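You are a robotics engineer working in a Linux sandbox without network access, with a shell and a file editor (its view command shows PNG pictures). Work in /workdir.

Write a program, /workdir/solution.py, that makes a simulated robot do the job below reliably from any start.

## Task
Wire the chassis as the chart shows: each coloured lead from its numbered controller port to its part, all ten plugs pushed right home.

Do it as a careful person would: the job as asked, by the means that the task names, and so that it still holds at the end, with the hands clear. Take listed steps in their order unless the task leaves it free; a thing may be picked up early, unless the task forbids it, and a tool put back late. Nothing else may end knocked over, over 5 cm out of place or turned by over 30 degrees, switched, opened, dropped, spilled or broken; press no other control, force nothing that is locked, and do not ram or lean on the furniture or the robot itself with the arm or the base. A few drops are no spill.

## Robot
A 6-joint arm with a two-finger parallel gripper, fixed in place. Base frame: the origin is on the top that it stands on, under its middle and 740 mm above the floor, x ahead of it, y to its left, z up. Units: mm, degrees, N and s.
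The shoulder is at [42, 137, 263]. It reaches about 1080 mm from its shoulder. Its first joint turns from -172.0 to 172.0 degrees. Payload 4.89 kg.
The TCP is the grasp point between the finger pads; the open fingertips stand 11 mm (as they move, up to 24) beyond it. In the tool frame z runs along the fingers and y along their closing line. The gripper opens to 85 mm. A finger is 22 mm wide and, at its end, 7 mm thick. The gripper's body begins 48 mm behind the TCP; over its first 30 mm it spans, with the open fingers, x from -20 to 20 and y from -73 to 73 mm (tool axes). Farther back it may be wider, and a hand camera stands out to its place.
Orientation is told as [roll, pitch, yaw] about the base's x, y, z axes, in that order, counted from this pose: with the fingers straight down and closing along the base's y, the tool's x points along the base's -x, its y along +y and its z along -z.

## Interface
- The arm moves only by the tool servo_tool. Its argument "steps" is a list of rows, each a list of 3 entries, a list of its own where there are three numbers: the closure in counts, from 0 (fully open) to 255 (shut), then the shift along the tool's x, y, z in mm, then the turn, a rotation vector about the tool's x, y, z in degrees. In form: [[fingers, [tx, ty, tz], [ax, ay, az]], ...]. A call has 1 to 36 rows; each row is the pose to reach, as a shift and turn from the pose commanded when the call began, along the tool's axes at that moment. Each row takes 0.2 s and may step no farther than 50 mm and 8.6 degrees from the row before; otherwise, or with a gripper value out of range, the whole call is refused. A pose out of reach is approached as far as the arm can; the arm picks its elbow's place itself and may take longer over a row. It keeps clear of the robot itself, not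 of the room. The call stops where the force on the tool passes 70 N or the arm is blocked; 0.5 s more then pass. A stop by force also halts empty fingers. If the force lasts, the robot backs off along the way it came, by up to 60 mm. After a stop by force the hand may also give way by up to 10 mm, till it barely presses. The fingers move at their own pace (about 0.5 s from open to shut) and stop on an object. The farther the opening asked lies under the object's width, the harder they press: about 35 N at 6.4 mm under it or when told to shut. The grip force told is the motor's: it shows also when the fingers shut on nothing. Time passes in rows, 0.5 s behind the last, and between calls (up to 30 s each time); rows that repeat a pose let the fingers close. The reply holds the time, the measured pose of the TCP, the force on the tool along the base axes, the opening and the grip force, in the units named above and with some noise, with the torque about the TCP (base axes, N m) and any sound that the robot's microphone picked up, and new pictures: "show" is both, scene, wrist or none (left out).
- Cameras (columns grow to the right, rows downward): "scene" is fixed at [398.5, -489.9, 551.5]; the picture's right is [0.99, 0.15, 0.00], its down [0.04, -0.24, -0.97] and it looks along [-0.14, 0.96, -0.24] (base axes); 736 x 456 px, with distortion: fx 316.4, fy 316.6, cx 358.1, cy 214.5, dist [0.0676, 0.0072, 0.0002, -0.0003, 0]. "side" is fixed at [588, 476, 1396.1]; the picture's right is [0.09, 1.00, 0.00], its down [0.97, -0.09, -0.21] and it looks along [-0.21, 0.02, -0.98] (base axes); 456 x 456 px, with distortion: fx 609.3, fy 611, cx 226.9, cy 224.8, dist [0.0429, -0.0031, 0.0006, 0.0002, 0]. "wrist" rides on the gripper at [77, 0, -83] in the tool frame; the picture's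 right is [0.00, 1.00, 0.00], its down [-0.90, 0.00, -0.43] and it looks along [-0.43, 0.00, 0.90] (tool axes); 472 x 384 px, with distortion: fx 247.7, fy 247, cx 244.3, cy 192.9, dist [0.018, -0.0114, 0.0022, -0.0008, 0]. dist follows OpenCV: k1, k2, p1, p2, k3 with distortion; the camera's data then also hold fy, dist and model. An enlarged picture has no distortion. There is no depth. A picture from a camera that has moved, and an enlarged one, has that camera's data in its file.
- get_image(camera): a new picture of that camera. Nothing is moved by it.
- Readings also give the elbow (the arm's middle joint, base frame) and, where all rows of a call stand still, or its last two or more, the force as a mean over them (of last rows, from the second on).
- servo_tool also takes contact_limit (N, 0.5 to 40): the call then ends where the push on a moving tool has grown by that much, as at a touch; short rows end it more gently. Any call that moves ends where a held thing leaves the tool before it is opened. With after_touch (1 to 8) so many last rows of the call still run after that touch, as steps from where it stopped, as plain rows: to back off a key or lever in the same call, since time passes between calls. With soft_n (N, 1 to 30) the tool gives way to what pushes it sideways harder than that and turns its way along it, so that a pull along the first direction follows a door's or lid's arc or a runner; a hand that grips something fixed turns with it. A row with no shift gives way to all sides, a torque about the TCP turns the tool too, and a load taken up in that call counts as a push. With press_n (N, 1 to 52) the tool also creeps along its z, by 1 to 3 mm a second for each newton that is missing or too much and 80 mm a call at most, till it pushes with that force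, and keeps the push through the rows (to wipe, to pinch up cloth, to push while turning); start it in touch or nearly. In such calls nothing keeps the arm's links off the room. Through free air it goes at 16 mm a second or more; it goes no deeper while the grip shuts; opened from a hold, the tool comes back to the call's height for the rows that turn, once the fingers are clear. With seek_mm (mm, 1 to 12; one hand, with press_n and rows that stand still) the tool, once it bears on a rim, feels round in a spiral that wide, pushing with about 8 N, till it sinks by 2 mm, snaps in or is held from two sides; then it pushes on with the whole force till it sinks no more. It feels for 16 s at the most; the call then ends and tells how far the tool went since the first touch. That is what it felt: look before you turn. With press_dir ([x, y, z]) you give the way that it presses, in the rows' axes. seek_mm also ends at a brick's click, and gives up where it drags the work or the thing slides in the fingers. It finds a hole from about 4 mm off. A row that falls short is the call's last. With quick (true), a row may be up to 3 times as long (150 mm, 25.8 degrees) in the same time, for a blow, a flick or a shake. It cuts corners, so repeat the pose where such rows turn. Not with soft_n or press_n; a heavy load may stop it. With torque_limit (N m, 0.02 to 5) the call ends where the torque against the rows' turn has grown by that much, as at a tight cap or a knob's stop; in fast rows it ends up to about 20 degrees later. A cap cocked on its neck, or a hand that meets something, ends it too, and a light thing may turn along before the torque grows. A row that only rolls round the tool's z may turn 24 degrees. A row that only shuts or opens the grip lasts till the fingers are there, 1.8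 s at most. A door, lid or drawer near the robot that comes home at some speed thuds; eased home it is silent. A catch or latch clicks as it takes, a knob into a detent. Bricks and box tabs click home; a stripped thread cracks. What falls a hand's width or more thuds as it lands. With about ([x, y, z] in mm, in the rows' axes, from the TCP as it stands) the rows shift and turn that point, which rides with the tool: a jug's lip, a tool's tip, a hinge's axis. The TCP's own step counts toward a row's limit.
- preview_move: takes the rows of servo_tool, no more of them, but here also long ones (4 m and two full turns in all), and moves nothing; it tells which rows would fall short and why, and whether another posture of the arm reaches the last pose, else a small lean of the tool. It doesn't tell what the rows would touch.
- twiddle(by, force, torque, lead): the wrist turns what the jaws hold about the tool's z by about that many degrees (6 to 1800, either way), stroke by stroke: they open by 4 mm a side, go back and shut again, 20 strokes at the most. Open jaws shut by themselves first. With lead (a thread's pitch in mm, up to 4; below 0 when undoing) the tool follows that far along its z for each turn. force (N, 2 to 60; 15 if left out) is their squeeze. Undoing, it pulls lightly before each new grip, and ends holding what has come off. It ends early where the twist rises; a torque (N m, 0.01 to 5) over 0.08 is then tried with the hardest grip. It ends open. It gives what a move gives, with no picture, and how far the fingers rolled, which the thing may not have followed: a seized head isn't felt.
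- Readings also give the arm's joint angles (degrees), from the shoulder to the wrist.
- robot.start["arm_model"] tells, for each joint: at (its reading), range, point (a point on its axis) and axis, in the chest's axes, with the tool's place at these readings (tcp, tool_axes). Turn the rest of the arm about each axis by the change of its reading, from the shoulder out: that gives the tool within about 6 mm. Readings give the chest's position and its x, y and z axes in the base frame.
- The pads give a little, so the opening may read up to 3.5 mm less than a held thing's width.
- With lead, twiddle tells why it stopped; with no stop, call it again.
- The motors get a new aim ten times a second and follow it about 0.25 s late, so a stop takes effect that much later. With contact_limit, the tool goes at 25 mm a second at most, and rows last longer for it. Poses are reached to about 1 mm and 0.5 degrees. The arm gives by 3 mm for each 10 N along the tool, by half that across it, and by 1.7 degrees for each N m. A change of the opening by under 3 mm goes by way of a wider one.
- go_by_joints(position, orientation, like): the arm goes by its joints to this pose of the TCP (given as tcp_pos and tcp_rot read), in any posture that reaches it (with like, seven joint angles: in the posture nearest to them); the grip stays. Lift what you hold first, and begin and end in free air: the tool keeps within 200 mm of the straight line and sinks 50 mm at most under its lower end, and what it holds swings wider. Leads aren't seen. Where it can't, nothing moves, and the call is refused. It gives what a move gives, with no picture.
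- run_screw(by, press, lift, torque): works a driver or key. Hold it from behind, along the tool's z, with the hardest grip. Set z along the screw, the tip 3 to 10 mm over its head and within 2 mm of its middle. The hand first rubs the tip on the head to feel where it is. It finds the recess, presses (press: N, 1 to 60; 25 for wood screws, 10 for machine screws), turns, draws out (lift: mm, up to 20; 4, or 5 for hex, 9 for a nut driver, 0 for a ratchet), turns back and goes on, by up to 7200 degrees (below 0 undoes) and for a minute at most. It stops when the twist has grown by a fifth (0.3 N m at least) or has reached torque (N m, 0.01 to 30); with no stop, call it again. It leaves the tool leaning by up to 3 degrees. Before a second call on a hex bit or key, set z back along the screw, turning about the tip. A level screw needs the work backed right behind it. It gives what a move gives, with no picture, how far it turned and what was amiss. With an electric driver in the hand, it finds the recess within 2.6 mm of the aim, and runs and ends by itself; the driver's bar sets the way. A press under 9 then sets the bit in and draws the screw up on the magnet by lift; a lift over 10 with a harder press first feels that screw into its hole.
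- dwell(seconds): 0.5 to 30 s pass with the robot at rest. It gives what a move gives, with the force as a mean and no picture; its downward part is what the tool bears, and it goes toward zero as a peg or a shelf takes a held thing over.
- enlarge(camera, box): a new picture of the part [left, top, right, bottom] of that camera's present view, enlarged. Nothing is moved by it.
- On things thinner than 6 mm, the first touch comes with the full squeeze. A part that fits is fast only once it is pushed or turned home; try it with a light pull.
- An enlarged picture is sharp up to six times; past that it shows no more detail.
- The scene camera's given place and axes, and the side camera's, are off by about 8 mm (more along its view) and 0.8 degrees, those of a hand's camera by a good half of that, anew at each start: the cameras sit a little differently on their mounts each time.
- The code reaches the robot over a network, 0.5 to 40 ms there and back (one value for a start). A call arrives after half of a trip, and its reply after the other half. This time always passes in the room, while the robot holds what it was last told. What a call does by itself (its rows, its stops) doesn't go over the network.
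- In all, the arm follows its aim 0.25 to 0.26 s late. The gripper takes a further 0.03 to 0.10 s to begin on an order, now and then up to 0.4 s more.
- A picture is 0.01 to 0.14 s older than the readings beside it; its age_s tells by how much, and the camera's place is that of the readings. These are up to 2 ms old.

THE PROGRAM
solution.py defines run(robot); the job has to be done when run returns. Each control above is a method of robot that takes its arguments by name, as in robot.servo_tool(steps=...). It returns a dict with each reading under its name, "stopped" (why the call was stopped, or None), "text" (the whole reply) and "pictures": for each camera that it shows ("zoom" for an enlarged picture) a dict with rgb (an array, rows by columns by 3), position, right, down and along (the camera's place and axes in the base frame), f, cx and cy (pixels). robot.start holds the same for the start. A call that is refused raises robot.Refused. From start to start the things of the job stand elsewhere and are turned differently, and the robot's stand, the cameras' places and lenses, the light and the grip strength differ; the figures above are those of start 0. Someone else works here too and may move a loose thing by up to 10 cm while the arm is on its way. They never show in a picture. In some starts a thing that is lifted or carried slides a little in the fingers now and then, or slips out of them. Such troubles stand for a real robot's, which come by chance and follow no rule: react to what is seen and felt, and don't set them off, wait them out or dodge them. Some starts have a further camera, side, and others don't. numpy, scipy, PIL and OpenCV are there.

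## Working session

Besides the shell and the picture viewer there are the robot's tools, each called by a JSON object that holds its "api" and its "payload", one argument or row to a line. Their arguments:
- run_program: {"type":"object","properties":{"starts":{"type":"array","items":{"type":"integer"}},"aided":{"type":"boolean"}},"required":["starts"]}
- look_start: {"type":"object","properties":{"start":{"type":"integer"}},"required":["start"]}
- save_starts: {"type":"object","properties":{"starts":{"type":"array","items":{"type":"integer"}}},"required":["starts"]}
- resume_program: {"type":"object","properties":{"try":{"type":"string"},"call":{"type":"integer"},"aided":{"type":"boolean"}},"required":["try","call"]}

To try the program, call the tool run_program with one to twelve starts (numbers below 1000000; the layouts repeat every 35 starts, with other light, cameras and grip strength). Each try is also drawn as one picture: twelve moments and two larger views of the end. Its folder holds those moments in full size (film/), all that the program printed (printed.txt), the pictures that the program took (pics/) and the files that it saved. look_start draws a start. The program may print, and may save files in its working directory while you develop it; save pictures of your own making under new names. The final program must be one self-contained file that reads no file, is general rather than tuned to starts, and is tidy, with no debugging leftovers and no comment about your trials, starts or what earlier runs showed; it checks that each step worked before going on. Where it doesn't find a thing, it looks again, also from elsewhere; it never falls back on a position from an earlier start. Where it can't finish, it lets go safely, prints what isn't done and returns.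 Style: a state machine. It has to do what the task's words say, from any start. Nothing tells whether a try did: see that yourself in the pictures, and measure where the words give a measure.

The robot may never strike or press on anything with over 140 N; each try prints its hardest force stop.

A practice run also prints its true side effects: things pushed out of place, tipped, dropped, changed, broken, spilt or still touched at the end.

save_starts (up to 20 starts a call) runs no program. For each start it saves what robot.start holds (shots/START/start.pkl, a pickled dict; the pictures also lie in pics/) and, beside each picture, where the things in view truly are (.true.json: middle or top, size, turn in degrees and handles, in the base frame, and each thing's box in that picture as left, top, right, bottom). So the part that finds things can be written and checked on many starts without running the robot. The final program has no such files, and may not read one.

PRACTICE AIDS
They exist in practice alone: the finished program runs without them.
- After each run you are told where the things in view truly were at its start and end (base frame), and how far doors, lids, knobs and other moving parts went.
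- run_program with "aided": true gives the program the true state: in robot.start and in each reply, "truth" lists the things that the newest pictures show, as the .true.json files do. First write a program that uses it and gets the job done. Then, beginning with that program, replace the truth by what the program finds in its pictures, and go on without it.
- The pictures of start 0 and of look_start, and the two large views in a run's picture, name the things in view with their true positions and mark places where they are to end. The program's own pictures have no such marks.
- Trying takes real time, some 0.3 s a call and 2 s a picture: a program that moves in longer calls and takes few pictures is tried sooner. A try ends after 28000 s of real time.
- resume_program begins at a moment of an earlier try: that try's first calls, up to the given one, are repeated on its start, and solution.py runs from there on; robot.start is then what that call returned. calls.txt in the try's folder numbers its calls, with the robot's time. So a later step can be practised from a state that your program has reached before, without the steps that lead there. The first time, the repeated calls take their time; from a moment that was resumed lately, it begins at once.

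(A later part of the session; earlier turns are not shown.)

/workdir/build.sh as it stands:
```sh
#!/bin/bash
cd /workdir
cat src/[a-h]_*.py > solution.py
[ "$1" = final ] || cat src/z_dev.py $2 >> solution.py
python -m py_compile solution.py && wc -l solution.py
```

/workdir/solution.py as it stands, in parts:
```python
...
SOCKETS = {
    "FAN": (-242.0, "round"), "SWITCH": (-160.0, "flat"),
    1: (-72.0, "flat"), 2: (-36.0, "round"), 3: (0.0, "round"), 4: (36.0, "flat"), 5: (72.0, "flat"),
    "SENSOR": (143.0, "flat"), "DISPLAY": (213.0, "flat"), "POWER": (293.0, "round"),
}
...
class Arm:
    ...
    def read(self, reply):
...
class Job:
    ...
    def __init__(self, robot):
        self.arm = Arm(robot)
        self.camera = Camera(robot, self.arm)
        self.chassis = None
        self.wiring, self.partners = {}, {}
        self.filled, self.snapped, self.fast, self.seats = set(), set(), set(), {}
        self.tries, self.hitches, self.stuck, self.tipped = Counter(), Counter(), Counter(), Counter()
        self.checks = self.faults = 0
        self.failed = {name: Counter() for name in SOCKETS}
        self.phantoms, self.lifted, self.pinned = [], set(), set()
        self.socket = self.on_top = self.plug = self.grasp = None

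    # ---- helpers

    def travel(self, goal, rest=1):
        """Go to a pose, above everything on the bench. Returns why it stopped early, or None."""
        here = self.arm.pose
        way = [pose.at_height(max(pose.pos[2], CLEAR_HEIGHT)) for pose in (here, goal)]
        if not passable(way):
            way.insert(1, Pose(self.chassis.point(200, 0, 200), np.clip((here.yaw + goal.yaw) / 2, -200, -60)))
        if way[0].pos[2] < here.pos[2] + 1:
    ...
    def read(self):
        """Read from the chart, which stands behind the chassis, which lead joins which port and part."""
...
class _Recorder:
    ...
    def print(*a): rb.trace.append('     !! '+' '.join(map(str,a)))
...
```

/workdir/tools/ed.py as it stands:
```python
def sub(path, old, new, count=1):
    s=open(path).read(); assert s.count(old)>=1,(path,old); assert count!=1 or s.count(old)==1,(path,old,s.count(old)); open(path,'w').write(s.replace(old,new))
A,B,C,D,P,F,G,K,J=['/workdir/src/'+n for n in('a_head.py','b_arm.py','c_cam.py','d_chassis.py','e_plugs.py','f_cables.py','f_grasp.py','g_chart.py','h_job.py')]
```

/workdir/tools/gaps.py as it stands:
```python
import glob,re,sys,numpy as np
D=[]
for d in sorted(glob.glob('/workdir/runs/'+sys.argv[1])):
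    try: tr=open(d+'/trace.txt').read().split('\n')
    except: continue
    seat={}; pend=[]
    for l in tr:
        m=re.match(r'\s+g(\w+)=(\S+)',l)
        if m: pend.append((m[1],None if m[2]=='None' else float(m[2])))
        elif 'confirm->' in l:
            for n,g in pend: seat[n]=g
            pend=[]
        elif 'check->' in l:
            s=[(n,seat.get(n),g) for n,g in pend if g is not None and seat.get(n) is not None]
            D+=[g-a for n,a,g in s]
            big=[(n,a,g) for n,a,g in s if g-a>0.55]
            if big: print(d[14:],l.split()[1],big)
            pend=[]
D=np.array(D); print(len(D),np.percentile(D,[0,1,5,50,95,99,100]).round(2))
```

{"api": "run_program", "payload": {
  "starts": [414698,190,260,295,193,228,185,187,188,203,211,201],
  "aided": true
}}

```text
start 414698: the program ran to its end; ended at 657 s after 347 calls; force stops 0; side effects: none; picture: runs/031_start414698/film.png
truly, at the start (base frame, mm): yellow lead middle [441.0, 612.0, 3.0]; yellow plug middle [360.0, 569.0, 7.0], turned 96.0 degrees; yellow plug middle [352.0, 638.0, 7.0], turned 96.0 degrees; black lead middle [454.0, 389.0, 5.0]; black plug middle [350.0, 342.0, 7.0], turned 85.0 degrees; black plug middle [356.0, 452.0, 7.0], turned 86.0 degrees; red lead middle [399.0, 390.0, 3.0]; red plug middle [263.0, 362.0, 7.0], turned 67.0 degrees; red plug middle [327.0, 509.0, 7.0], turned 67.0 degrees; white lead middle [352.0, 205.0, 3.0]; white plug middle [268.0, 162.0, 7.0], turned 95.0 degrees; white plug middle [262.0, 232.0, 7.0], turned 95.0 degrees; blue lead middle [384.0, 858.0, 3.0]; blue plug middle [330.0, 769.0, 7.0], turned 126.0 degrees; blue plug middle [283.0, 834.0, 7.0], turned 126.0 degrees
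truly, at the end (base frame, mm): yellow lead middle [311.0, 383.0, 36.0]; yellow plug middle [228.0, 338.0, 49.0], turned 91.0 degrees; yellow plug middle [228.0, 426.0, 49.0], turned 90.0 degrees; black lead middle [307.0, 383.0, 32.0]; black plug middle [229.0, 256.0, 48.0], turned 91.0 degrees; black plug middle [229.0, 462.0, 48.0], turned 92.0 degrees; red lead middle [301.0, 617.0, 40.0]; red plug middle [230.0, 498.0, 48.0], turned 89.0 degrees; red plug middle [229.0, 790.0, 48.0], turned 88.0 degrees; white lead middle [313.0, 586.0, 41.0]; white plug middle [228.0, 534.0, 49.0], turned 90.0 degrees; white plug middle [228.0, 641.0, 49.0], turned 89.0 degrees; blue lead middle [317.0, 640.0, 29.0]; blue plug middle [228.0, 570.0, 48.0], turned 91.0 degrees; blue plug middle [228.0, 711.0, 49.0], turned 90.0 degrees
0 setbacks; ['     !! All ten plugs are home.'] 1221 s

start 190: the program ran to its end; ended at 836 s after 488 calls; force stops 0; side effects: none; picture: runs/031_start190/film.png
truly, at the start (base frame, mm): yellow lead middle [363.0, 633.0, 6.0]; yellow plug middle [274.0, 651.0, 7.0], turned 56.0 degrees; yellow plug middle [311.0, 710.0, 7.0], turned 57.0 degrees; black lead middle [424.0, 414.0, 3.0]; black plug middle [312.0, 386.0, 7.0], turned 76.0 degrees; black plug middle [339.0, 493.0, 7.0], turned 76.0 degrees; red lead middle [399.0, 513.0, 5.0]; red plug middle [290.0, 426.0, 7.0], turned 93.0 degrees; red plug middle [282.0, 581.0, 8.0], turned 98.0 degrees; white lead middle [349.0, 280.0, 3.0]; white plug middle [261.0, 246.0, 7.0], turned 89.0 degrees; white plug middle [262.0, 316.0, 7.0], turned 90.0 degrees; blue lead middle [382.0, 859.0, 3.0]; blue plug middle [301.0, 793.0, 7.0], turned 107.0 degrees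; blue plug middle [278.0, 870.0, 7.0], turned 107.0 degrees; wiring chart middle [-35.0, 555.0, 133.0], turned 84.0 degrees
truly, at the end (base frame, mm): yellow lead middle [310.0, 381.0, 33.0]; yellow plug middle [228.0, 338.0, 49.0], turned 90.0 degrees; yellow plug middle [228.0, 426.0, 49.0], turned 90.0 degrees; black lead middle [308.0, 382.0, 32.0]; black plug middle [230.0, 256.0, 48.0], turned 91.0 degrees; black plug middle [230.0, 463.0, 49.0], turned 92.0 degrees; red lead middle [301.0, 617.0, 42.0]; red plug middle [230.0, 497.0, 48.0], turned 89.0 degrees; red plug middle [229.0, 790.0, 49.0], turned 88.0 degrees; white lead middle [306.0, 590.0, 27.0]; white plug middle [228.0, 534.0, 48.0], turned 91.0 degrees; white plug middle [227.0, 641.0, 49.0], turned 90.0 degrees; blue lead middle [319.0, 641.0, 32.0]; blue plug middle [228.0, 570.0, 48.0], turned 91.0 degrees; blue plug middle [228.0, 711.0, 49.0], turned 90.0 degrees
4 setbacks; ['     !! All ten plugs are home.'] 1562 s

start 260: the program ran to its end; ended at 730 s after 398 calls; force stops 0; side effects: none; picture: runs/031_start260/film.png
truly, at the start (base frame, mm): yellow lead middle [362.0, 633.0, 6.0]; yellow plug middle [273.0, 651.0, 7.0], turned 56.0 degrees; yellow plug middle [310.0, 710.0, 7.0], turned 57.0 degrees; black lead middle [423.0, 414.0, 3.0]; black plug middle [311.0, 386.0, 7.0], turned 76.0 degrees; black plug middle [338.0, 493.0, 7.0], turned 76.0 degrees; red lead middle [398.0, 513.0, 5.0]; red plug middle [289.0, 426.0, 7.0], turned 93.0 degrees; red plug middle [281.0, 581.0, 8.0], turned 98.0 degrees; white lead middle [348.0, 280.0, 3.0]; white plug middle [260.0, 246.0, 7.0], turned 89.0 degrees; white plug middle [261.0, 316.0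, 7.0], turned 90.0 degrees; blue lead middle [380.0, 859.0, 3.0]; blue plug middle [300.0, 793.0, 7.0], turned 107.0 degrees; blue plug middle [277.0, 870.0, 7.0], turned 107.0 degrees
truly, at the end (base frame, mm): yellow lead middle [306.0, 383.0, 28.0]; yellow plug middle [227.0, 338.0, 49.0], turned 90.0 degrees; yellow plug middle [227.0, 426.0, 49.0], turned 90.0 degrees; black lead middle [319.0, 358.0, 32.0]; black plug middle [229.0, 256.0, 49.0], turned 90.0 degrees; black plug middle [229.0, 461.0, 49.0], turned 88.0 degrees; red lead middle [317.0, 644.0, 26.0]; red plug middle [229.0, 498.0, 49.0], turned 90.0 degrees; red plug middle [229.0, 791.0, 49.0], turned 89.0 degrees; white lead middle [311.0, 584.0, 33.0]; white plug middle [227.0, 534.0, 49.0], turned 90.0 degrees; white plug middle [227.0, 640.0, 48.0], turned 88.0 degrees; blue lead middle [318.0, 640.0, 35.0]; blue plug middle [227.0, 570.0, 49.0], turned 90.0 degrees; blue plug middle [227.0, 711.0, 49.0], turned 88.0 degrees
2 setbacks; ['     !! All ten plugs are home.'] 1532 s

start 295: the program ran to its end; ended at 804 s after 450 calls; force stops 0; side effects: none; picture: runs/031_start295/film.png
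truly, at the start (base frame, mm): yellow lead middle [362.0, 633.0, 6.0]; yellow plug middle [273.0, 651.0, 7.0], turned 56.0 degrees; yellow plug middle [310.0, 710.0, 7.0], turned 57.0 degrees; black lead middle [423.0, 414.0, 3.0]; black plug middle [311.0, 386.0, 7.0], turned 76.0 degrees; black plug middle [338.0, 493.0, 7.0], turned 76.0 degrees; red lead middle [398.0, 513.0, 5.0]; red plug middle [289.0, 426.0, 7.0], turned 93.0 degrees; red plug middle [281.0, 581.0, 8.0], turned 98.0 degrees; white lead middle [348.0, 280.0, 3.0]; white plug middle [260.0, 246.0, 7.0], turned 89.0 degrees; white plug middle [261.0, 316.0, 7.0], turned 90.0 degrees; blue lead middle [380.0, 859.0, 3.0]; blue plug middle [300.0, 793.0, 7.0], turned 107.0 degrees; blue plug middle [277.0, 870.0, 7.0], turned 107.0 degrees
truly, at the end (base frame, mm): yellow lead middle [308.0, 381.0, 30.0]; yellow plug middle [226.0, 338.0, 48.0], turned 90.0 degrees; yellow plug middle [227.0, 426.0, 49.0], turned 89.0 degrees; black lead middle [319.0, 359.0, 33.0]; black plug middle [229.0, 256.0, 49.0], turned 90.0 degrees; black plug middle [228.0, 462.0, 49.0], turned 90.0 degrees; red lead middle [316.0, 644.0, 25.0]; red plug middle [229.0, 498.0, 48.0], turned 90.0 degrees; red plug middle [228.0, 791.0, 49.0], turned 89.0 degrees; white lead middle [309.0, 595.0, 36.0]; white plug middle [227.0, 534.0, 48.0], turned 89.0 degrees; white plug middle [226.0, 641.0, 49.0], turned 90.0 degrees; blue lead middle [318.0, 640.0, 36.0]; blue plug middle [226.0, 570.0, 48.0], turned 91.0 degrees; blue plug middle [226.0, 711.0, 49.0], turned 89.0 degrees
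3 setbacks; ['     !! All ten plugs are home.'] 1605 s

start 193: the program ran to its end; ended at 659 s after 354 calls; force stops 0; side effects: none; picture: runs/031_start193/film.png
truly, at the start (base frame, mm): yellow lead middle [440.0, 613.0, 3.0]; yellow plug middle [359.0, 569.0, 7.0], turned 96.0 degrees; yellow plug middle [351.0, 639.0, 7.0], turned 96.0 degrees; black lead middle [453.0, 389.0, 5.0]; black plug middle [349.0, 342.0, 7.0], turned 85.0 degrees; black plug middle [355.0, 452.0, 7.0], turned 86.0 degrees; red lead middle [398.0, 391.0, 3.0]; red plug middle [262.0, 362.0, 7.0], turned 67.0 degrees; red plug middle [326.0, 509.0, 7.0], turned 67.0 degrees; white lead middle [351.0, 205.0, 3.0]; white plug middle [267.0, 162.0, 7.0], turned 95.0 degrees; white plug middle [261.0, 232.0, 7.0], turned 95.0 degrees; blue lead middle [383.0, 858.0, 3.0]; blue plug middle [329.0, 769.0, 7.0], turned 126.0 degrees; blue plug middle [282.0, 834.0, 7.0], turned 126.0 degrees
truly, at the end (base frame, mm): yellow lead middle [310.0, 383.0, 36.0]; yellow plug middle [227.0, 338.0, 49.0], turned 90.0 degrees; yellow plug middle [227.0, 426.0, 49.0], turned 90.0 degrees; black lead middle [307.0, 383.0, 32.0]; black plug middle [229.0, 256.0, 48.0], turned 91.0 degrees; black plug middle [229.0, 463.0, 49.0], turned 92.0 degrees; red lead middle [300.0, 618.0, 40.0]; red plug middle [229.0, 498.0, 48.0], turned 89.0 degrees; red plug middle [228.0, 790.0, 48.0], turned 88.0 degrees; white lead middle [312.0, 586.0, 40.0]; white plug middle [227.0, 534.0, 49.0], turned 90.0 degrees; white plug middle [226.0, 641.0, 48.0], turned 90.0 degrees; blue lead middle [316.0, 641.0, 29.0]; blue plug middle [227.0, 571.0, 48.0], turned 91.0 degrees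; blue plug middle [226.0, 711.0, 49.0], turned 89.0 degrees
0 setbacks; ['     !! All ten plugs are home.'] 1243 s

start 228: the program ran to its end; ended at 704 s after 373 calls; force stops 0; side effects: none; picture: runs/031_start228/film.png
truly, at the start (base frame, mm): yellow lead middle [440.0, 613.0, 3.0]; yellow plug middle [359.0, 569.0, 7.0], turned 96.0 degrees; yellow plug middle [351.0, 639.0, 7.0], turned 96.0 degrees; black lead middle [453.0, 389.0, 5.0]; black plug middle [349.0, 342.0, 7.0], turned 85.0 degrees; black plug middle [355.0, 452.0, 7.0], turned 86.0 degrees; red lead middle [398.0, 391.0, 3.0]; red plug middle [262.0, 362.0, 7.0], turned 67.0 degrees; red plug middle [326.0, 509.0, 7.0], turned 67.0 degrees; white lead middle [351.0, 205.0, 3.0]; white plug middle [267.0, 162.0, 7.0], turned 95.0 degrees; white plug middle [261.0, 232.0, 7.0], turned 95.0 degrees; blue lead middle [383.0, 858.0, 3.0]; blue plug middle [329.0, 769.0, 7.0], turned 126.0 degrees; blue plug middle [282.0, 834.0, 7.0], turned 126.0 degrees
truly, at the end (base frame, mm): yellow lead middle [309.0, 383.0, 35.0]; yellow plug middle [227.0, 338.0, 49.0], turned 91.0 degrees; yellow plug middle [226.0, 426.0, 49.0], turned 90.0 degrees; black lead middle [319.0, 361.0, 32.0]; black plug middle [229.0, 256.0, 49.0], turned 91.0 degrees; black plug middle [228.0, 462.0, 49.0], turned 90.0 degrees; red lead middle [314.0, 644.0, 23.0]; red plug middle [228.0, 498.0, 48.0], turned 90.0 degrees; red plug middle [228.0, 791.0, 49.0], turned 90.0 degrees; white lead middle [310.0, 587.0, 34.0]; white plug middle [227.0, 534.0, 49.0], turned 90.0 degrees; white plug middle [226.0, 641.0, 49.0], turned 90.0 degrees; blue lead middle [317.0, 641.0, 32.0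]; blue plug middle [227.0, 570.0, 48.0], turned 90.0 degrees; blue plug middle [226.0, 711.0, 49.0], turned 89.0 degrees
1 setbacks; ['     !! All ten plugs are home.'] 1310 s

start 185: the program ran to its end; ended at 677 s after 379 calls; force stops 0; side effects: none; picture: runs/031_start185/film.png
truly, at the start (base frame, mm): yellow lead middle [411.0, 622.0, 6.0]; yellow plug middle [321.0, 640.0, 7.0], turned 56.0 degrees; yellow plug middle [359.0, 699.0, 7.0], turned 56.0 degrees; black lead middle [408.0, 400.0, 3.0]; black plug middle [296.0, 371.0, 7.0], turned 76.0 degrees; black plug middle [322.0, 477.0, 7.0], turned 77.0 degrees; red lead middle [429.0, 530.0, 4.0]; red plug middle [336.0, 427.0, 7.0], turned 101.0 degrees; red plug middle [300.0, 583.0, 7.0], turned 103.0 degrees; white lead middle [398.0, 287.0, 3.0]; white plug middle [315.0, 243.0, 7.0], turned 96.0 degrees; white plug middle [307.0, 313.0, 7.0], turned 96.0 degrees; blue lead middle [455.0, 756.0, 3.0]; blue plug middle [351.0, 760.0, 7.0], turned 65.0 degrees; blue plug middle [385.0, 833.0, 7.0], turned 65.0 degrees; wiring chart middle [-19.0, 526.0, 133.0], turned 92.0 degrees
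truly, at the end (base frame, mm): yellow lead middle [299.0, 348.0, 42.0]; yellow plug middle [229.0, 337.0, 48.0], turned 88.0 degrees; yellow plug middle [228.0, 425.0, 48.0], turned 87.0 degrees; black lead middle [320.0, 366.0, 34.0]; black plug middle [230.0, 256.0, 49.0], turned 91.0 degrees; black plug middle [230.0, 462.0, 49.0], turned 90.0 degrees; red lead middle [318.0, 644.0, 27.0]; red plug middle [230.0, 498.0, 49.0], turned 90.0 degrees; red plug middle [230.0, 791.0, 49.0], turned 89.0 degrees; white lead middle [311.0, 587.0, 32.0]; white plug middle [228.0, 534.0, 49.0], turned 89.0 degrees; white plug middle [228.0, 641.0, 48.0], turned 90.0 degrees; blue lead middle [319.0, 640.0, 35.0]; blue plug middle [228.0, 570.0, 49.0], turned 90.0 degrees; blue plug middle [228.0, 711.0, 49.0], turned 90.0 degrees
0 setbacks; ['     !! All ten plugs are home.'] 1358 s

start 187: the program ran to its end; ended at 724 s after 387 calls; force stops 0; side effects: none; picture: runs/031_start187/film.png
truly, at the start (base frame, mm): yellow lead middle [450.0, 563.0, 3.0]; yellow plug middle [358.0, 573.0, 7.0], turned 61.0 degrees; yellow plug middle [392.0, 635.0, 7.0], turned 61.0 degrees; black lead middle [393.0, 341.0, 3.0]; black plug middle [305.0, 273.0, 7.0], turned 100.0 degrees; black plug middle [278.0, 380.0, 7.0], turned 95.0 degrees; red lead middle [390.0, 366.0, 4.0]; red plug middle [259.0, 321.0, 7.0], turned 73.0 degrees; red plug middle [302.0, 475.0, 7.0], turned 74.0 degrees; white lead middle [375.0, 220.0, 3.0]; white plug middle [299.0, 164.0, 7.0], turned 105.0 degrees; white plug middle [281.0, 232.0, 7.0], turned 105.0 degrees; blue lead middle [377.0, 831.0, 3.0]; blue plug middle [275.0, 813.0, 7.0], turned 78.0 degrees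; blue plug middle [292.0, 891.0, 7.0], turned 78.0 degrees; wiring chart middle [-48.0, 466.0, 133.0], turned 86.0 degrees
truly, at the end (base frame, mm): yellow lead middle [311.0, 383.0, 35.0]; yellow plug middle [228.0, 338.0, 48.0], turned 91.0 degrees; yellow plug middle [228.0, 426.0, 49.0], turned 90.0 degrees; black lead middle [320.0, 359.0, 32.0]; black plug middle [230.0, 256.0, 49.0], turned 91.0 degrees; black plug middle [229.0, 462.0, 48.0], turned 90.0 degrees; red lead middle [318.0, 645.0, 27.0]; red plug middle [229.0, 498.0, 49.0], turned 91.0 degrees; red plug middle [229.0, 791.0, 49.0], turned 90.0 degrees; white lead middle [313.0, 587.0, 39.0]; white plug middle [228.0, 534.0, 49.0], turned 90.0 degrees; white plug middle [228.0, 641.0, 49.0], turned 90.0 degrees; blue lead middle [315.0, 640.0, 24.0]; blue plug middle [228.0, 570.0, 49.0], turned 91.0 degrees; blue plug middle [227.0, 711.0, 48.0], turned 90.0 degrees
1 setbacks; ['     !! All ten plugs are home.'] 1381 s

start 188: the program ran to its end; ended at 660 s after 355 calls; force stops 0; side effects: none; picture: runs/031_start188/film.png
truly, at the start (base frame, mm): yellow lead middle [370.0, 596.0, 3.0]; yellow plug middle [283.0, 565.0, 7.0], turned 87.0 degrees; yellow plug middle [286.0, 635.0, 7.0], turned 87.0 degrees; black lead middle [393.0, 344.0, 3.0]; black plug middle [310.0, 263.0, 7.0], turned 106.0 degrees; black plug middle [280.0, 369.0, 7.0], turned 106.0 degrees; red lead middle [398.0, 527.0, 4.0]; red plug middle [289.0, 440.0, 7.0], turned 93.0 degrees; red plug middle [281.0, 600.0, 7.0], turned 93.0 degrees; white lead middle [420.0, 193.0, 3.0]; white plug middle [336.0, 151.0, 7.0], turned 95.0 degrees; white plug middle [330.0, 221.0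, 7.0], turned 95.0 degrees; blue lead middle [396.0, 807.0, 3.0]; blue plug middle [308.0, 750.0, 7.0], turned 100.0 degrees; blue plug middle [294.0, 829.0, 7.0], turned 100.0 degrees
truly, at the end (base frame, mm): yellow lead middle [309.0, 382.0, 31.0]; yellow plug middle [227.0, 338.0, 49.0], turned 91.0 degrees; yellow plug middle [227.0, 426.0, 47.0], turned 90.0 degrees; black lead middle [317.0, 359.0, 28.0]; black plug middle [229.0, 256.0, 48.0], turned 90.0 degrees; black plug middle [229.0, 462.0, 49.0], turned 90.0 degrees; red lead middle [315.0, 642.0, 22.0]; red plug middle [228.0, 498.0, 48.0], turned 90.0 degrees; red plug middle [229.0, 791.0, 48.0], turned 89.0 degrees; white lead middle [311.0, 586.0, 36.0]; white plug middle [227.0, 533.0, 48.0], turned 87.0 degrees; white plug middle [226.0, 641.0, 48.0], turned 89.0 degrees; blue lead middle [318.0, 640.0, 35.0]; blue plug middle [226.0, 570.0, 48.0], turned 91.0 degrees; blue plug middle [226.0, 711.0, 48.0], turned 90.0 degrees
0 setbacks; ['     !! All ten plugs are home.'] 1380 s

start 203: the program ran to its end; ended at 767 s after 433 calls; force stops 0; side effects: none; picture: runs/031_start203/film.png
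truly, at the start (base frame, mm): yellow lead middle [417.0, 626.0, 3.0]; yellow plug middle [328.0, 648.0, 7.0], turned 54.0 degrees; yellow plug middle [369.0, 705.0, 7.0], turned 54.0 degrees; black lead middle [359.0, 280.0, 4.0]; black plug middle [257.0, 223.0, 7.0], turned 92.0 degrees; black plug middle [258.0, 329.0, 8.0], turned 95.0 degrees; red lead middle [392.0, 410.0, 5.0]; red plug middle [261.0, 376.0, 7.0], turned 70.0 degrees; red plug middle [312.0, 524.0, 7.0], turned 70.0 degrees; white lead middle [409.0, 185.0, 4.0]; white plug middle [316.0, 169.0, 7.0], turned 78.0 degrees; white plug middle [331.0, 237.0, 7.0], turned 77.0 degrees; blue lead middle [369.0, 759.0, 3.0]; blue plug middle [260.0, 742.0, 7.0], turned 68.0 degrees; blue plug middle [290.0, 816.0, 7.0], turned 68.0 degrees
truly, at the end (base frame, mm): yellow lead middle [310.0, 381.0, 35.0]; yellow plug middle [228.0, 338.0, 48.0], turned 89.0 degrees; yellow plug middle [228.0, 426.0, 49.0], turned 90.0 degrees; black lead middle [305.0, 385.0, 32.0]; black plug middle [230.0, 256.0, 48.0], turned 91.0 degrees; black plug middle [230.0, 462.0, 49.0], turned 91.0 degrees; red lead middle [304.0, 619.0, 41.0]; red plug middle [230.0, 497.0, 48.0], turned 89.0 degrees; red plug middle [229.0, 790.0, 49.0], turned 88.0 degrees; white lead middle [311.0, 587.0, 32.0]; white plug middle [228.0, 534.0, 48.0], turned 89.0 degrees; white plug middle [228.0, 641.0, 48.0], turned 90.0 degrees; blue lead middle [317.0, 651.0, 32.0]; blue plug middle [228.0, 570.0, 49.0], turned 90.0 degrees; blue plug middle [228.0, 711.0, 49.0], turned 90.0 degrees
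2 setbacks; ['     !! All ten plugs are home.'] 1530 s

start 211: the program ran to its end; ended at 633 s after 342 calls; force stops 0; side effects: none; picture: runs/031_start211/film.png
truly, at the start (base frame, mm): yellow lead middle [409.0, 715.0, 3.0]; yellow plug middle [339.0, 664.0, 7.0], turned 111.0 degrees; yellow plug middle [314.0, 730.0, 7.0], turned 111.0 degrees; black lead middle [458.0, 310.0, 5.0]; black plug middle [346.0, 300.0, 7.0], turned 65.0 degrees; black plug middle [385.0, 402.0, 7.0], turned 68.0 degrees; red lead middle [378.0, 483.0, 3.0]; red plug middle [242.0, 433.0, 7.0], turned 72.0 degrees; red plug middle [293.0, 585.0, 7.0], turned 72.0 degrees; white lead middle [435.0, 219.0, 4.0]; white plug middle [345.0, 183.0, 7.0], turned 90.0 degrees; white plug middle [351.0, 245.0, 8.0], turned 99.0 degrees; blue lead middle [477.0, 795.0, 3.0]; blue plug middle [383.0, 751.0, 7.0], turned 93.0 degrees; blue plug middle [379.0, 831.0, 7.0], turned 93.0 degrees; wiring chart middle [-15.0, 499.0, 133.0], turned 91.0 degrees
truly, at the end (base frame, mm): yellow lead middle [309.0, 372.0, 34.0]; yellow plug middle [228.0, 338.0, 49.0], turned 90.0 degrees; yellow plug middle [228.0, 426.0, 49.0], turned 90.0 degrees; black lead middle [321.0, 359.0, 34.0]; black plug middle [229.0, 256.0, 48.0], turned 91.0 degrees; black plug middle [229.0, 462.0, 49.0], turned 89.0 degrees; red lead middle [315.0, 647.0, 22.0]; red plug middle [230.0, 498.0, 49.0], turned 90.0 degrees; red plug middle [230.0, 791.0, 49.0], turned 89.0 degrees; white lead middle [308.0, 586.0, 29.0]; white plug middle [228.0, 534.0, 49.0], turned 89.0 degrees; white plug middle [228.0, 641.0, 49.0], turned 90.0 degrees; blue lead middle [319.0, 641.0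, 36.0]; blue plug middle [228.0, 570.0, 49.0], turned 90.0 degrees; blue plug middle [228.0, 711.0, 49.0], turned 90.0 degrees
0 setbacks; ['     !! All ten plugs are home.'] 1190 s

start 201: the program ran to its end; ended at 679 s after 373 calls; force stops 0; side effects: none; picture: runs/031_start201/film.png
truly, at the start (base frame, mm): yellow lead middle [368.0, 606.0, 3.0]; yellow plug middle [286.0, 563.0, 7.0], turned 96.0 degrees; yellow plug middle [279.0, 633.0, 7.0], turned 96.0 degrees; black lead middle [348.0, 334.0, 3.0]; black plug middle [244.0, 281.0, 7.0], turned 89.0 degrees; black plug middle [247.0, 391.0, 7.0], turned 89.0 degrees; red lead middle [429.0, 454.0, 4.0]; red plug middle [322.0, 366.0, 7.0], turned 95.0 degrees; red plug middle [310.0, 525.0, 7.0], turned 94.0 degrees; white lead middle [435.0, 243.0, 3.0]; white plug middle [341.0, 235.0, 7.0], turned 73.0 degrees; white plug middle [361.0, 302.0, 7.0], turned 73.0 degrees; blue lead middle [352.0, 723.0, 3.0]; blue plug middle [250.0, 706.0, 7.0], turned 77.0 degrees; blue plug middle [268.0, 784.0, 7.0], turned 77.0 degrees
truly, at the end (base frame, mm): yellow lead middle [309.0, 383.0, 33.0]; yellow plug middle [227.0, 338.0, 49.0], turned 90.0 degrees; yellow plug middle [226.0, 426.0, 48.0], turned 90.0 degrees; black lead middle [318.0, 357.0, 30.0]; black plug middle [229.0, 256.0, 49.0], turned 90.0 degrees; black plug middle [228.0, 461.0, 48.0], turned 88.0 degrees; red lead middle [318.0, 644.0, 31.0]; red plug middle [228.0, 498.0, 48.0], turned 90.0 degrees; red plug middle [228.0, 791.0, 49.0], turned 90.0 degrees; white lead middle [311.0, 588.0, 35.0]; white plug middle [227.0, 534.0, 49.0], turned 90.0 degrees; white plug middle [226.0, 641.0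, 49.0], turned 90.0 degrees; blue lead middle [316.0, 641.0, 28.0]; blue plug middle [226.0, 571.0, 48.0], turned 91.0 degrees; blue plug middle [226.0, 711.0, 49.0], turned 89.0 degrees
0 setbacks; ['     !! All ten plugs are home.'] 1265 s
```

```bash
cd /workdir && grep -c LEANT runs/03[01]*/trace.txt | grep -v ':0'; tools/t 031_start190 031_start260 031_start295 031_start228 031_start187 031_start203 031_start185 | cut -c1-200 | grep -v "All ten"; python tools/gaps.py '031*' | cut -c1-150
```

```text
031_start190: SENSOR 4 FAN 3 1 SWITCH 
  t407 #218 POWER red [279 635 7] y5 p1 r0| (35, 1.8, 36, 0) esc=38 take w=14.0 !! it caught on something draw_out [232 5: F [321 660 31]]
  t441 #242 POWER red [291 649 7] y-3 p1 r0| (35, 1.8, 24, 0) esc=38 take w=14.0 !! it caught on something draw_out [257 3: F [314 655 30]]
  t474 #267 POWER red [293 653 7] y-7 p1 r0| (25, 4.8, 24, 0) esc=38 take w=14.2 !! it caught on something draw_out [282 4: F [316 660 34]]
  t508 #292 POWER red [298 660 7] y-13 p1 r-1| ('by cable',) free=0 esc=75 take w=2.9
  5 DISPLAY 2 POWER 
  t758 ->check check !! it is not right home reseat take w=17.3 IN(no snap)
031_start260: SENSOR 4 
  t147 #86 FAN black [294 412 7] y-14 p0 r2| (25, 4.8, 12, 0) !! the fingers met something take w=26 [97 3: F [317 406 31]] [99 2: F [312 407 31]]
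  FAN 
  t244 #143 3 red [278 434 7] y-1 p1 r91| take w=13.9 IN(no snap) g3=4.2 !! it is not right home reseat take w=13.9 IN
  1 SWITCH POWER 2 5 DISPLAY 
031_start295: SENSOR 4 FAN 3 1 SWITCH 
  t426 #215 POWER red [276 633 7 ] y8 p0 r0| (15, 1.8, 50, 0) esc=54 take w=14.5 !! it caught on something draw_out [230 7: F [307 661 31]]
  t461 #240 POWER red [269 644 7 ] y3 p0 r0| (15, 4.8, 36, 0) esc=38 take w=14.0 !! its lead caught on something carry [253 5: F [308 667 89]] put_down [255 2: F [318 667 88]] [258 7: F [323 669 95]]
  POWER 2 5 DISPLAY 
  t721 ->check gSENSOR=2.0 check !! it is not right home reseat take w=17.3 IN(no snap)
031_start228: 3 FAN 
  t150 #91 2 black [277 467 6] y-34 p1 r-1| (35, 1.8, 36, 0) esc=54 take w=14.0 !! it caught on something draw_out [106 7: F [339 460 30]]
  SWITCH 1 5 DISPLAY POWER 2 4 SENSOR 
031_start187: 5 DISPLAY POWER 3 2 SWITCH 1 SENSOR 4 FAN 
  t644 ->check check !! it is not right home reseat take w=14.2 IN(no snap)
031_start203: FAN 3 
  t154 !! the fingers can't get at it #91 2 black [233 355 10] y-128 p16 r92
  t175 #109 2 black [232 354 9] y49 p-14 r-1| ('by cable',) free=0 esc=75 take w=1.8
  SENSOR 
  t280 #161 4 white [388 457 9] y85 p0 r-30| flip=1 (15, 4.8, 0, 0) take w=17.0 IN(no snap) g4=4.6 !! it is not right home reseat take w=17.4 IN
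  2 
  t413 #236 SWITCH yellow [329 646 7 ] y-36 p1 r0| (15, 1.8, 0, 14) free=0 esc=38 take w=17.3
  SWITCH 1 5 DISPLAY POWER 
031_start185: 3 SWITCH 1 POWER SENSOR 
  t347 #180 4 white [420 442 10] y101 p-7 r89| flip=1 (15, 4.8, 0, 0) take w=14.0 tip_over
  4 FAN 2 5 DISPLAY 
031_start185 t=674 [('4', 0.0, 0.6)]
031_start187 t=661 [('FAN', 0.0, 0.8)]
031_start190 t=780 [('2', -0.4, 0.2), ('SENSOR', -0.4, 0.4)]
031_start201 t=675 [('3', 0.0, 0.6)]
031_start211 t=629 [('2', -1.0, -0.4)]
031_start295 t=743 [('SENSOR', 0.4, 2.0)]
031_start414698 t=654 [('1', 0.2, 0.8)]
150 [-0.6  -0.4  -0.4   0.    0.51  0.8   1.6 ]
```

```bash
cd /workdir && cp -r src src_031 && ./build.sh final && awk 'length>120{print FILENAME": "FNR}' solution.py; python - <<'E'
import ast,re,collections
s=open('/workdir/solution.py').read(); t=ast.parse(s)
words=collections.Counter(re.findall(r'[A-Za-z_]\w*',s))
names=set()
for n in ast.walk(t):
    if isinstance(n,(ast.FunctionDef,ast.ClassDef)): names.add(n.name)
    if isinstance(n,ast.Name) and isinstance(n.ctx,ast.Store): names.add(n.id)
    if isinstance(n,ast.alias): names.add((n.asname or n.name).split('.')[0])
    if isinstance(n,ast.Attribute) and isinstance(n.ctx,ast.Store): names.add(n.attr)
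print('used once:',[n for n in names if words[n]<2])
for f in ast.walk(t):
    if isinstance(f,ast.FunctionDef):
        st={n.id for n in ast.walk(f) if isinstance(n,ast.Name) and isinstance(n.ctx,ast.Store)}|{a.arg for a in f.args.args}
        ld={n.id for n in ast.walk(f) if isinstance(n,ast.Name) and isinstance(n.ctx,ast.Load)}
        if st-ld-{'_','self'}: print(f.name,st-ld-{'_','self'})
E
grep -n -i "truth\|open(\|pickle\|debug\|trial\b\|start [0-9]" solution.py; sed -n '/    def note_lifts/,/^$/p;/    def survey/,/    def unplug/p;/    def tip_over/,/    def insert/p' solution.py
```

```text
1746 solution.py
used once: []
422:        trial = Chassis(values[:3], values[3])
423:        errors = [view.project(np.array([trial.socket(name) for name in found])) - np.array(list(found.values()))
617:        trial = plug.changed(values @ free)
618:        return doubt(trial) - np.mean([sight.support(trial) for sight in sights])
    def note_lifts(self, loose, sights):
        """Note which plugs are to hang from their leads' other ends, and which of them lie pinned."""
        trailing = trailing_ends(self.partners, loose, self.chassis)
        leading = {self.partners[name] for name in trailing}
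        self.pinned &= leading
        self.pinned |= {name for name in leading for sight in sights
                        if is_pinned(sight, loose[name], loose[self.partners[name]])}
        self.lifted = trailing | self.pinned

    def survey(self):
        """Find the loose plugs and choose the one to wire next."""
        wanted = self.wanted()
        if self.arm.has_heard("pop") or not wanted:
            return self.check
        loose, sights = self.loose_plugs()
        loose = {name: plug for name, plug in loose.items() if name in wanted}
        if not loose:
            self.socket = min(wanted, key=lambda name: self.tries[name])
            return self.unplug if self.checks and self.partners[self.socket] in self.filled else self.check
        self.note_lifts(loose, sights)
        if self.on_top in loose and self.hitches[self.on_top] < 3:
            self.socket = self.on_top
        else:
            self.socket = next_socket(self.wiring, self.partners, loose, self.lifted, self.pinned, self.filled,
                                      self.chassis, self.tries)
        if self.hitches[self.socket] >= MOST_HITCHES and self.partners[self.socket] in self.filled:
            return self.unplug
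        self.plug = loose[self.socket]
        self.tries[self.socket] += 1
        self.hitches[self.socket] += 1
        return self.inspect

    def inspect(self):
        """Measure the chosen plug and what lies round it, and plan the grasp."""
        chassis, rough, partner = self.chassis, self.plug, self.partners[self.socket]
        sights = self.close_sights(rough.centre, self.tries[self.socket] - 1)
        self.plug = plug = measure_plug(sights, chassis, rough) if len(sights) > 1 else None
        if plug is None:
            self.phantoms.append(rough)
            self.set_back("not there at a close look")
            return self.survey
        clutter = find_clutter(sights, chassis, plug)

        # The plug should swing round to its socket the way that leaves its cable in a plain loop.
        yaws = [chassis.yaw + wrap(plug.yaw - chassis.yaw)]
        side = np.sign(SOCKETS[self.socket][0] - SOCKETS[partner][0])
        if side * (yaws[0] - chassis.yaw) > 120:
            yaws.insert(0, yaws[0] - 360 * side)
        anchor = chassis.socket(partner) if partner in self.filled else None
        pull = plan_pull(plug, clutter, chassis, self.filled, anchor)
        grasp = plan_grasp(plug, yaws, clutter, chassis, self.filled, self.socket, anchor, self.failed[self.socket])
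        self.stuck[self.socket] += 1
        self.grasp = (pull or grasp) if self.stuck[self.socket] % 4 == 0 else (grasp or pull)
        if self.grasp is None:
            self.set_back("the fingers can't get at it")
            return self.survey
        return self.take

    def unplug(self):
    def tip_over(self):
        """Lean a flat plug that is not held by its narrow sides onto one edge, and push it over from there.
        If it has rolled back before, draw its cable out straight, and change the way that it is tipped."""
        arm, hold, chassis, partner = self.arm, self.grasp.hold, self.chassis, self.partners[self.socket]
        here, opening = (self.held_centre(), hold.yaw(arm.pose)), arm.width + 5.5
        before, places = self.tipped[self.socket], [here]
        self.tipped[self.socket] += 1
        if before and partner in self.filled:
            side = np.sign(SOCKETS[self.socket][0] - SOCKETS[partner][0]) * (1 if before % 4 in (1, 2) else -1)
            places[:0] = [outstretched(chassis, partner, self.plug.colour, each) for each in (side, -side)]
        for (centre, yaw), sense, lean in itertools.product(places, (1, -1), (45, 35, 25)):
            roll = sense * (-1) ** before * np.copysign(lean, heading(yaw - 90) @ chassis.out)
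            low = hold.pose(centre, here[1] + wrap(yaw - here[1]), roll=roll)
            low = low.shifted((1.5 - chassis.local(hand_points(low, opening))[:, 2].min()) * UP)
            way = [low.shifted(12 * UP), low, low.shifted(22 * np.sign(roll) * heading(yaw - 90) + 4 * UP)]
            if can_enter(way, opening, chassis, self.filled) and passable([arm.pose, way[0]]):
                if arm.move(arm.pose.shifted(10 * UP), way[0], step=10.0, swing=5.0, contact_limit=SNAG_FORCE):
                    break
                arm.move(way[1], step=3.0, swing=5.0, contact_limit=SNAG_FORCE)
                arm.grip(opening)
                arm.move(arm.pose.shifted(way[2].pos - low.pos), step=3.0, contact_limit=SNAG_FORCE)
                self.let_go()
                return self.survey
        return self.put_down

    def carry(self):
        """Bring the plug before its socket. A lead that is tangled, or would trail through the others,
        is lifted whole."""
        arm, start, chassis, hold = self.arm, self.arm.pose, self.chassis, self.grasp.hold
        way = carry_way(hold, start, chassis, self.socket, self.plug.kind)
        if self.grasp.manner == TO_UNPLUG or self.partners[self.socket] in self.lifted:
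            self.on_top = self.partners[self.socket]
            lifting = rehang_way if self.grasp.manner == TO_UNPLUG else hoist_way
            way = lifting(hold, start, chassis, self.socket, self.plug.colour, self.on_top) or way
        stopped = arm.move(*way, step=15.0, swing=6.0, contact_limit=SNAG_FORCE)
        if not self.holds_plug():
            self.set_back("it slipped out of the fingers")
            self.let_go()
            return self.survey
        if stopped:
            self.set_back("its lead caught on something")
            self.hitches[self.socket] += MOST_HITCHES // 2 - 1
            arm.move(arm.pose.toward(start.at_height(arm.pose.pos[2]), 0.25), step=15.0, contact_limit=SNAG_FORCE)
            return self.put_down
        arm.settle(way[-1], within=0.4)
        return self.insert

    def insert(self):
```

```bash
cd /workdir && cat > /tmp/e.py <<'E'
exec(open('tools/ed.py').read())
s=open(J).read(); i=s.index('        self.wiring, self.partners = {}, {}'); j=s.index('    # ---- helpers')
s=s[:i]+'''        self.checks = self.faults = 0
        # For each socket: its lead's colour, the socket of that lead's other end, and how its plug was seen to sit.
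        self.wiring, self.partners, self.seats = {}, {}, {}
        # The sockets that hold a plug, those where it was heard to snap, and those where it also bore a pull.
        self.filled, self.snapped, self.fast = set(), set(), set()
        # For each socket: all tries, the trouble since its lead was last lifted out, the tries since its plug
        # last came free, how often that was tipped over, and the manners of taking it that were used.
        self.tries, self.hitches, self.stuck, self.tipped = Counter(), Counter(), Counter(), Counter()
        self.failed = {name: Counter() for name in SOCKETS}
        self.phantoms, self.lifted, self.pinned = [], set(), set()
        self.socket = self.on_top = self.plug = self.grasp = None

'''+s[j:]
open(J,'w').write(s)
E
python /tmp/e.py && ./build.sh final && awk 'length>120{print FILENAME": "FNR}' solution.py; md5sum solution.py; ls runs | sed 's/.*start//' | sort -un | tr '\n' ' '
```

```text
1750 solution.py
e9bfcbf0d251b664f079239c54f64959  solution.py
0 1 2 4 5 6 8 13 15 17 21 22 23 24 25 26 27 28 29 30 31 32 33 34 38 42 44 45 46 47 49 50 51 53 54 55 72 73 77 79 80 81 82 83 85 87 88 90 105 106 109 110 111 113 119 121 124 126 127 128 129 130 131 132 133 134 135 136 137 138 139 141 155 158 176 179 185 187 188 190 192 193 201 203 211 225 227 228 260 295 36773 296451 414698 611400 717900 751284 795350 852042 854227 915488 967291 968602 
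```

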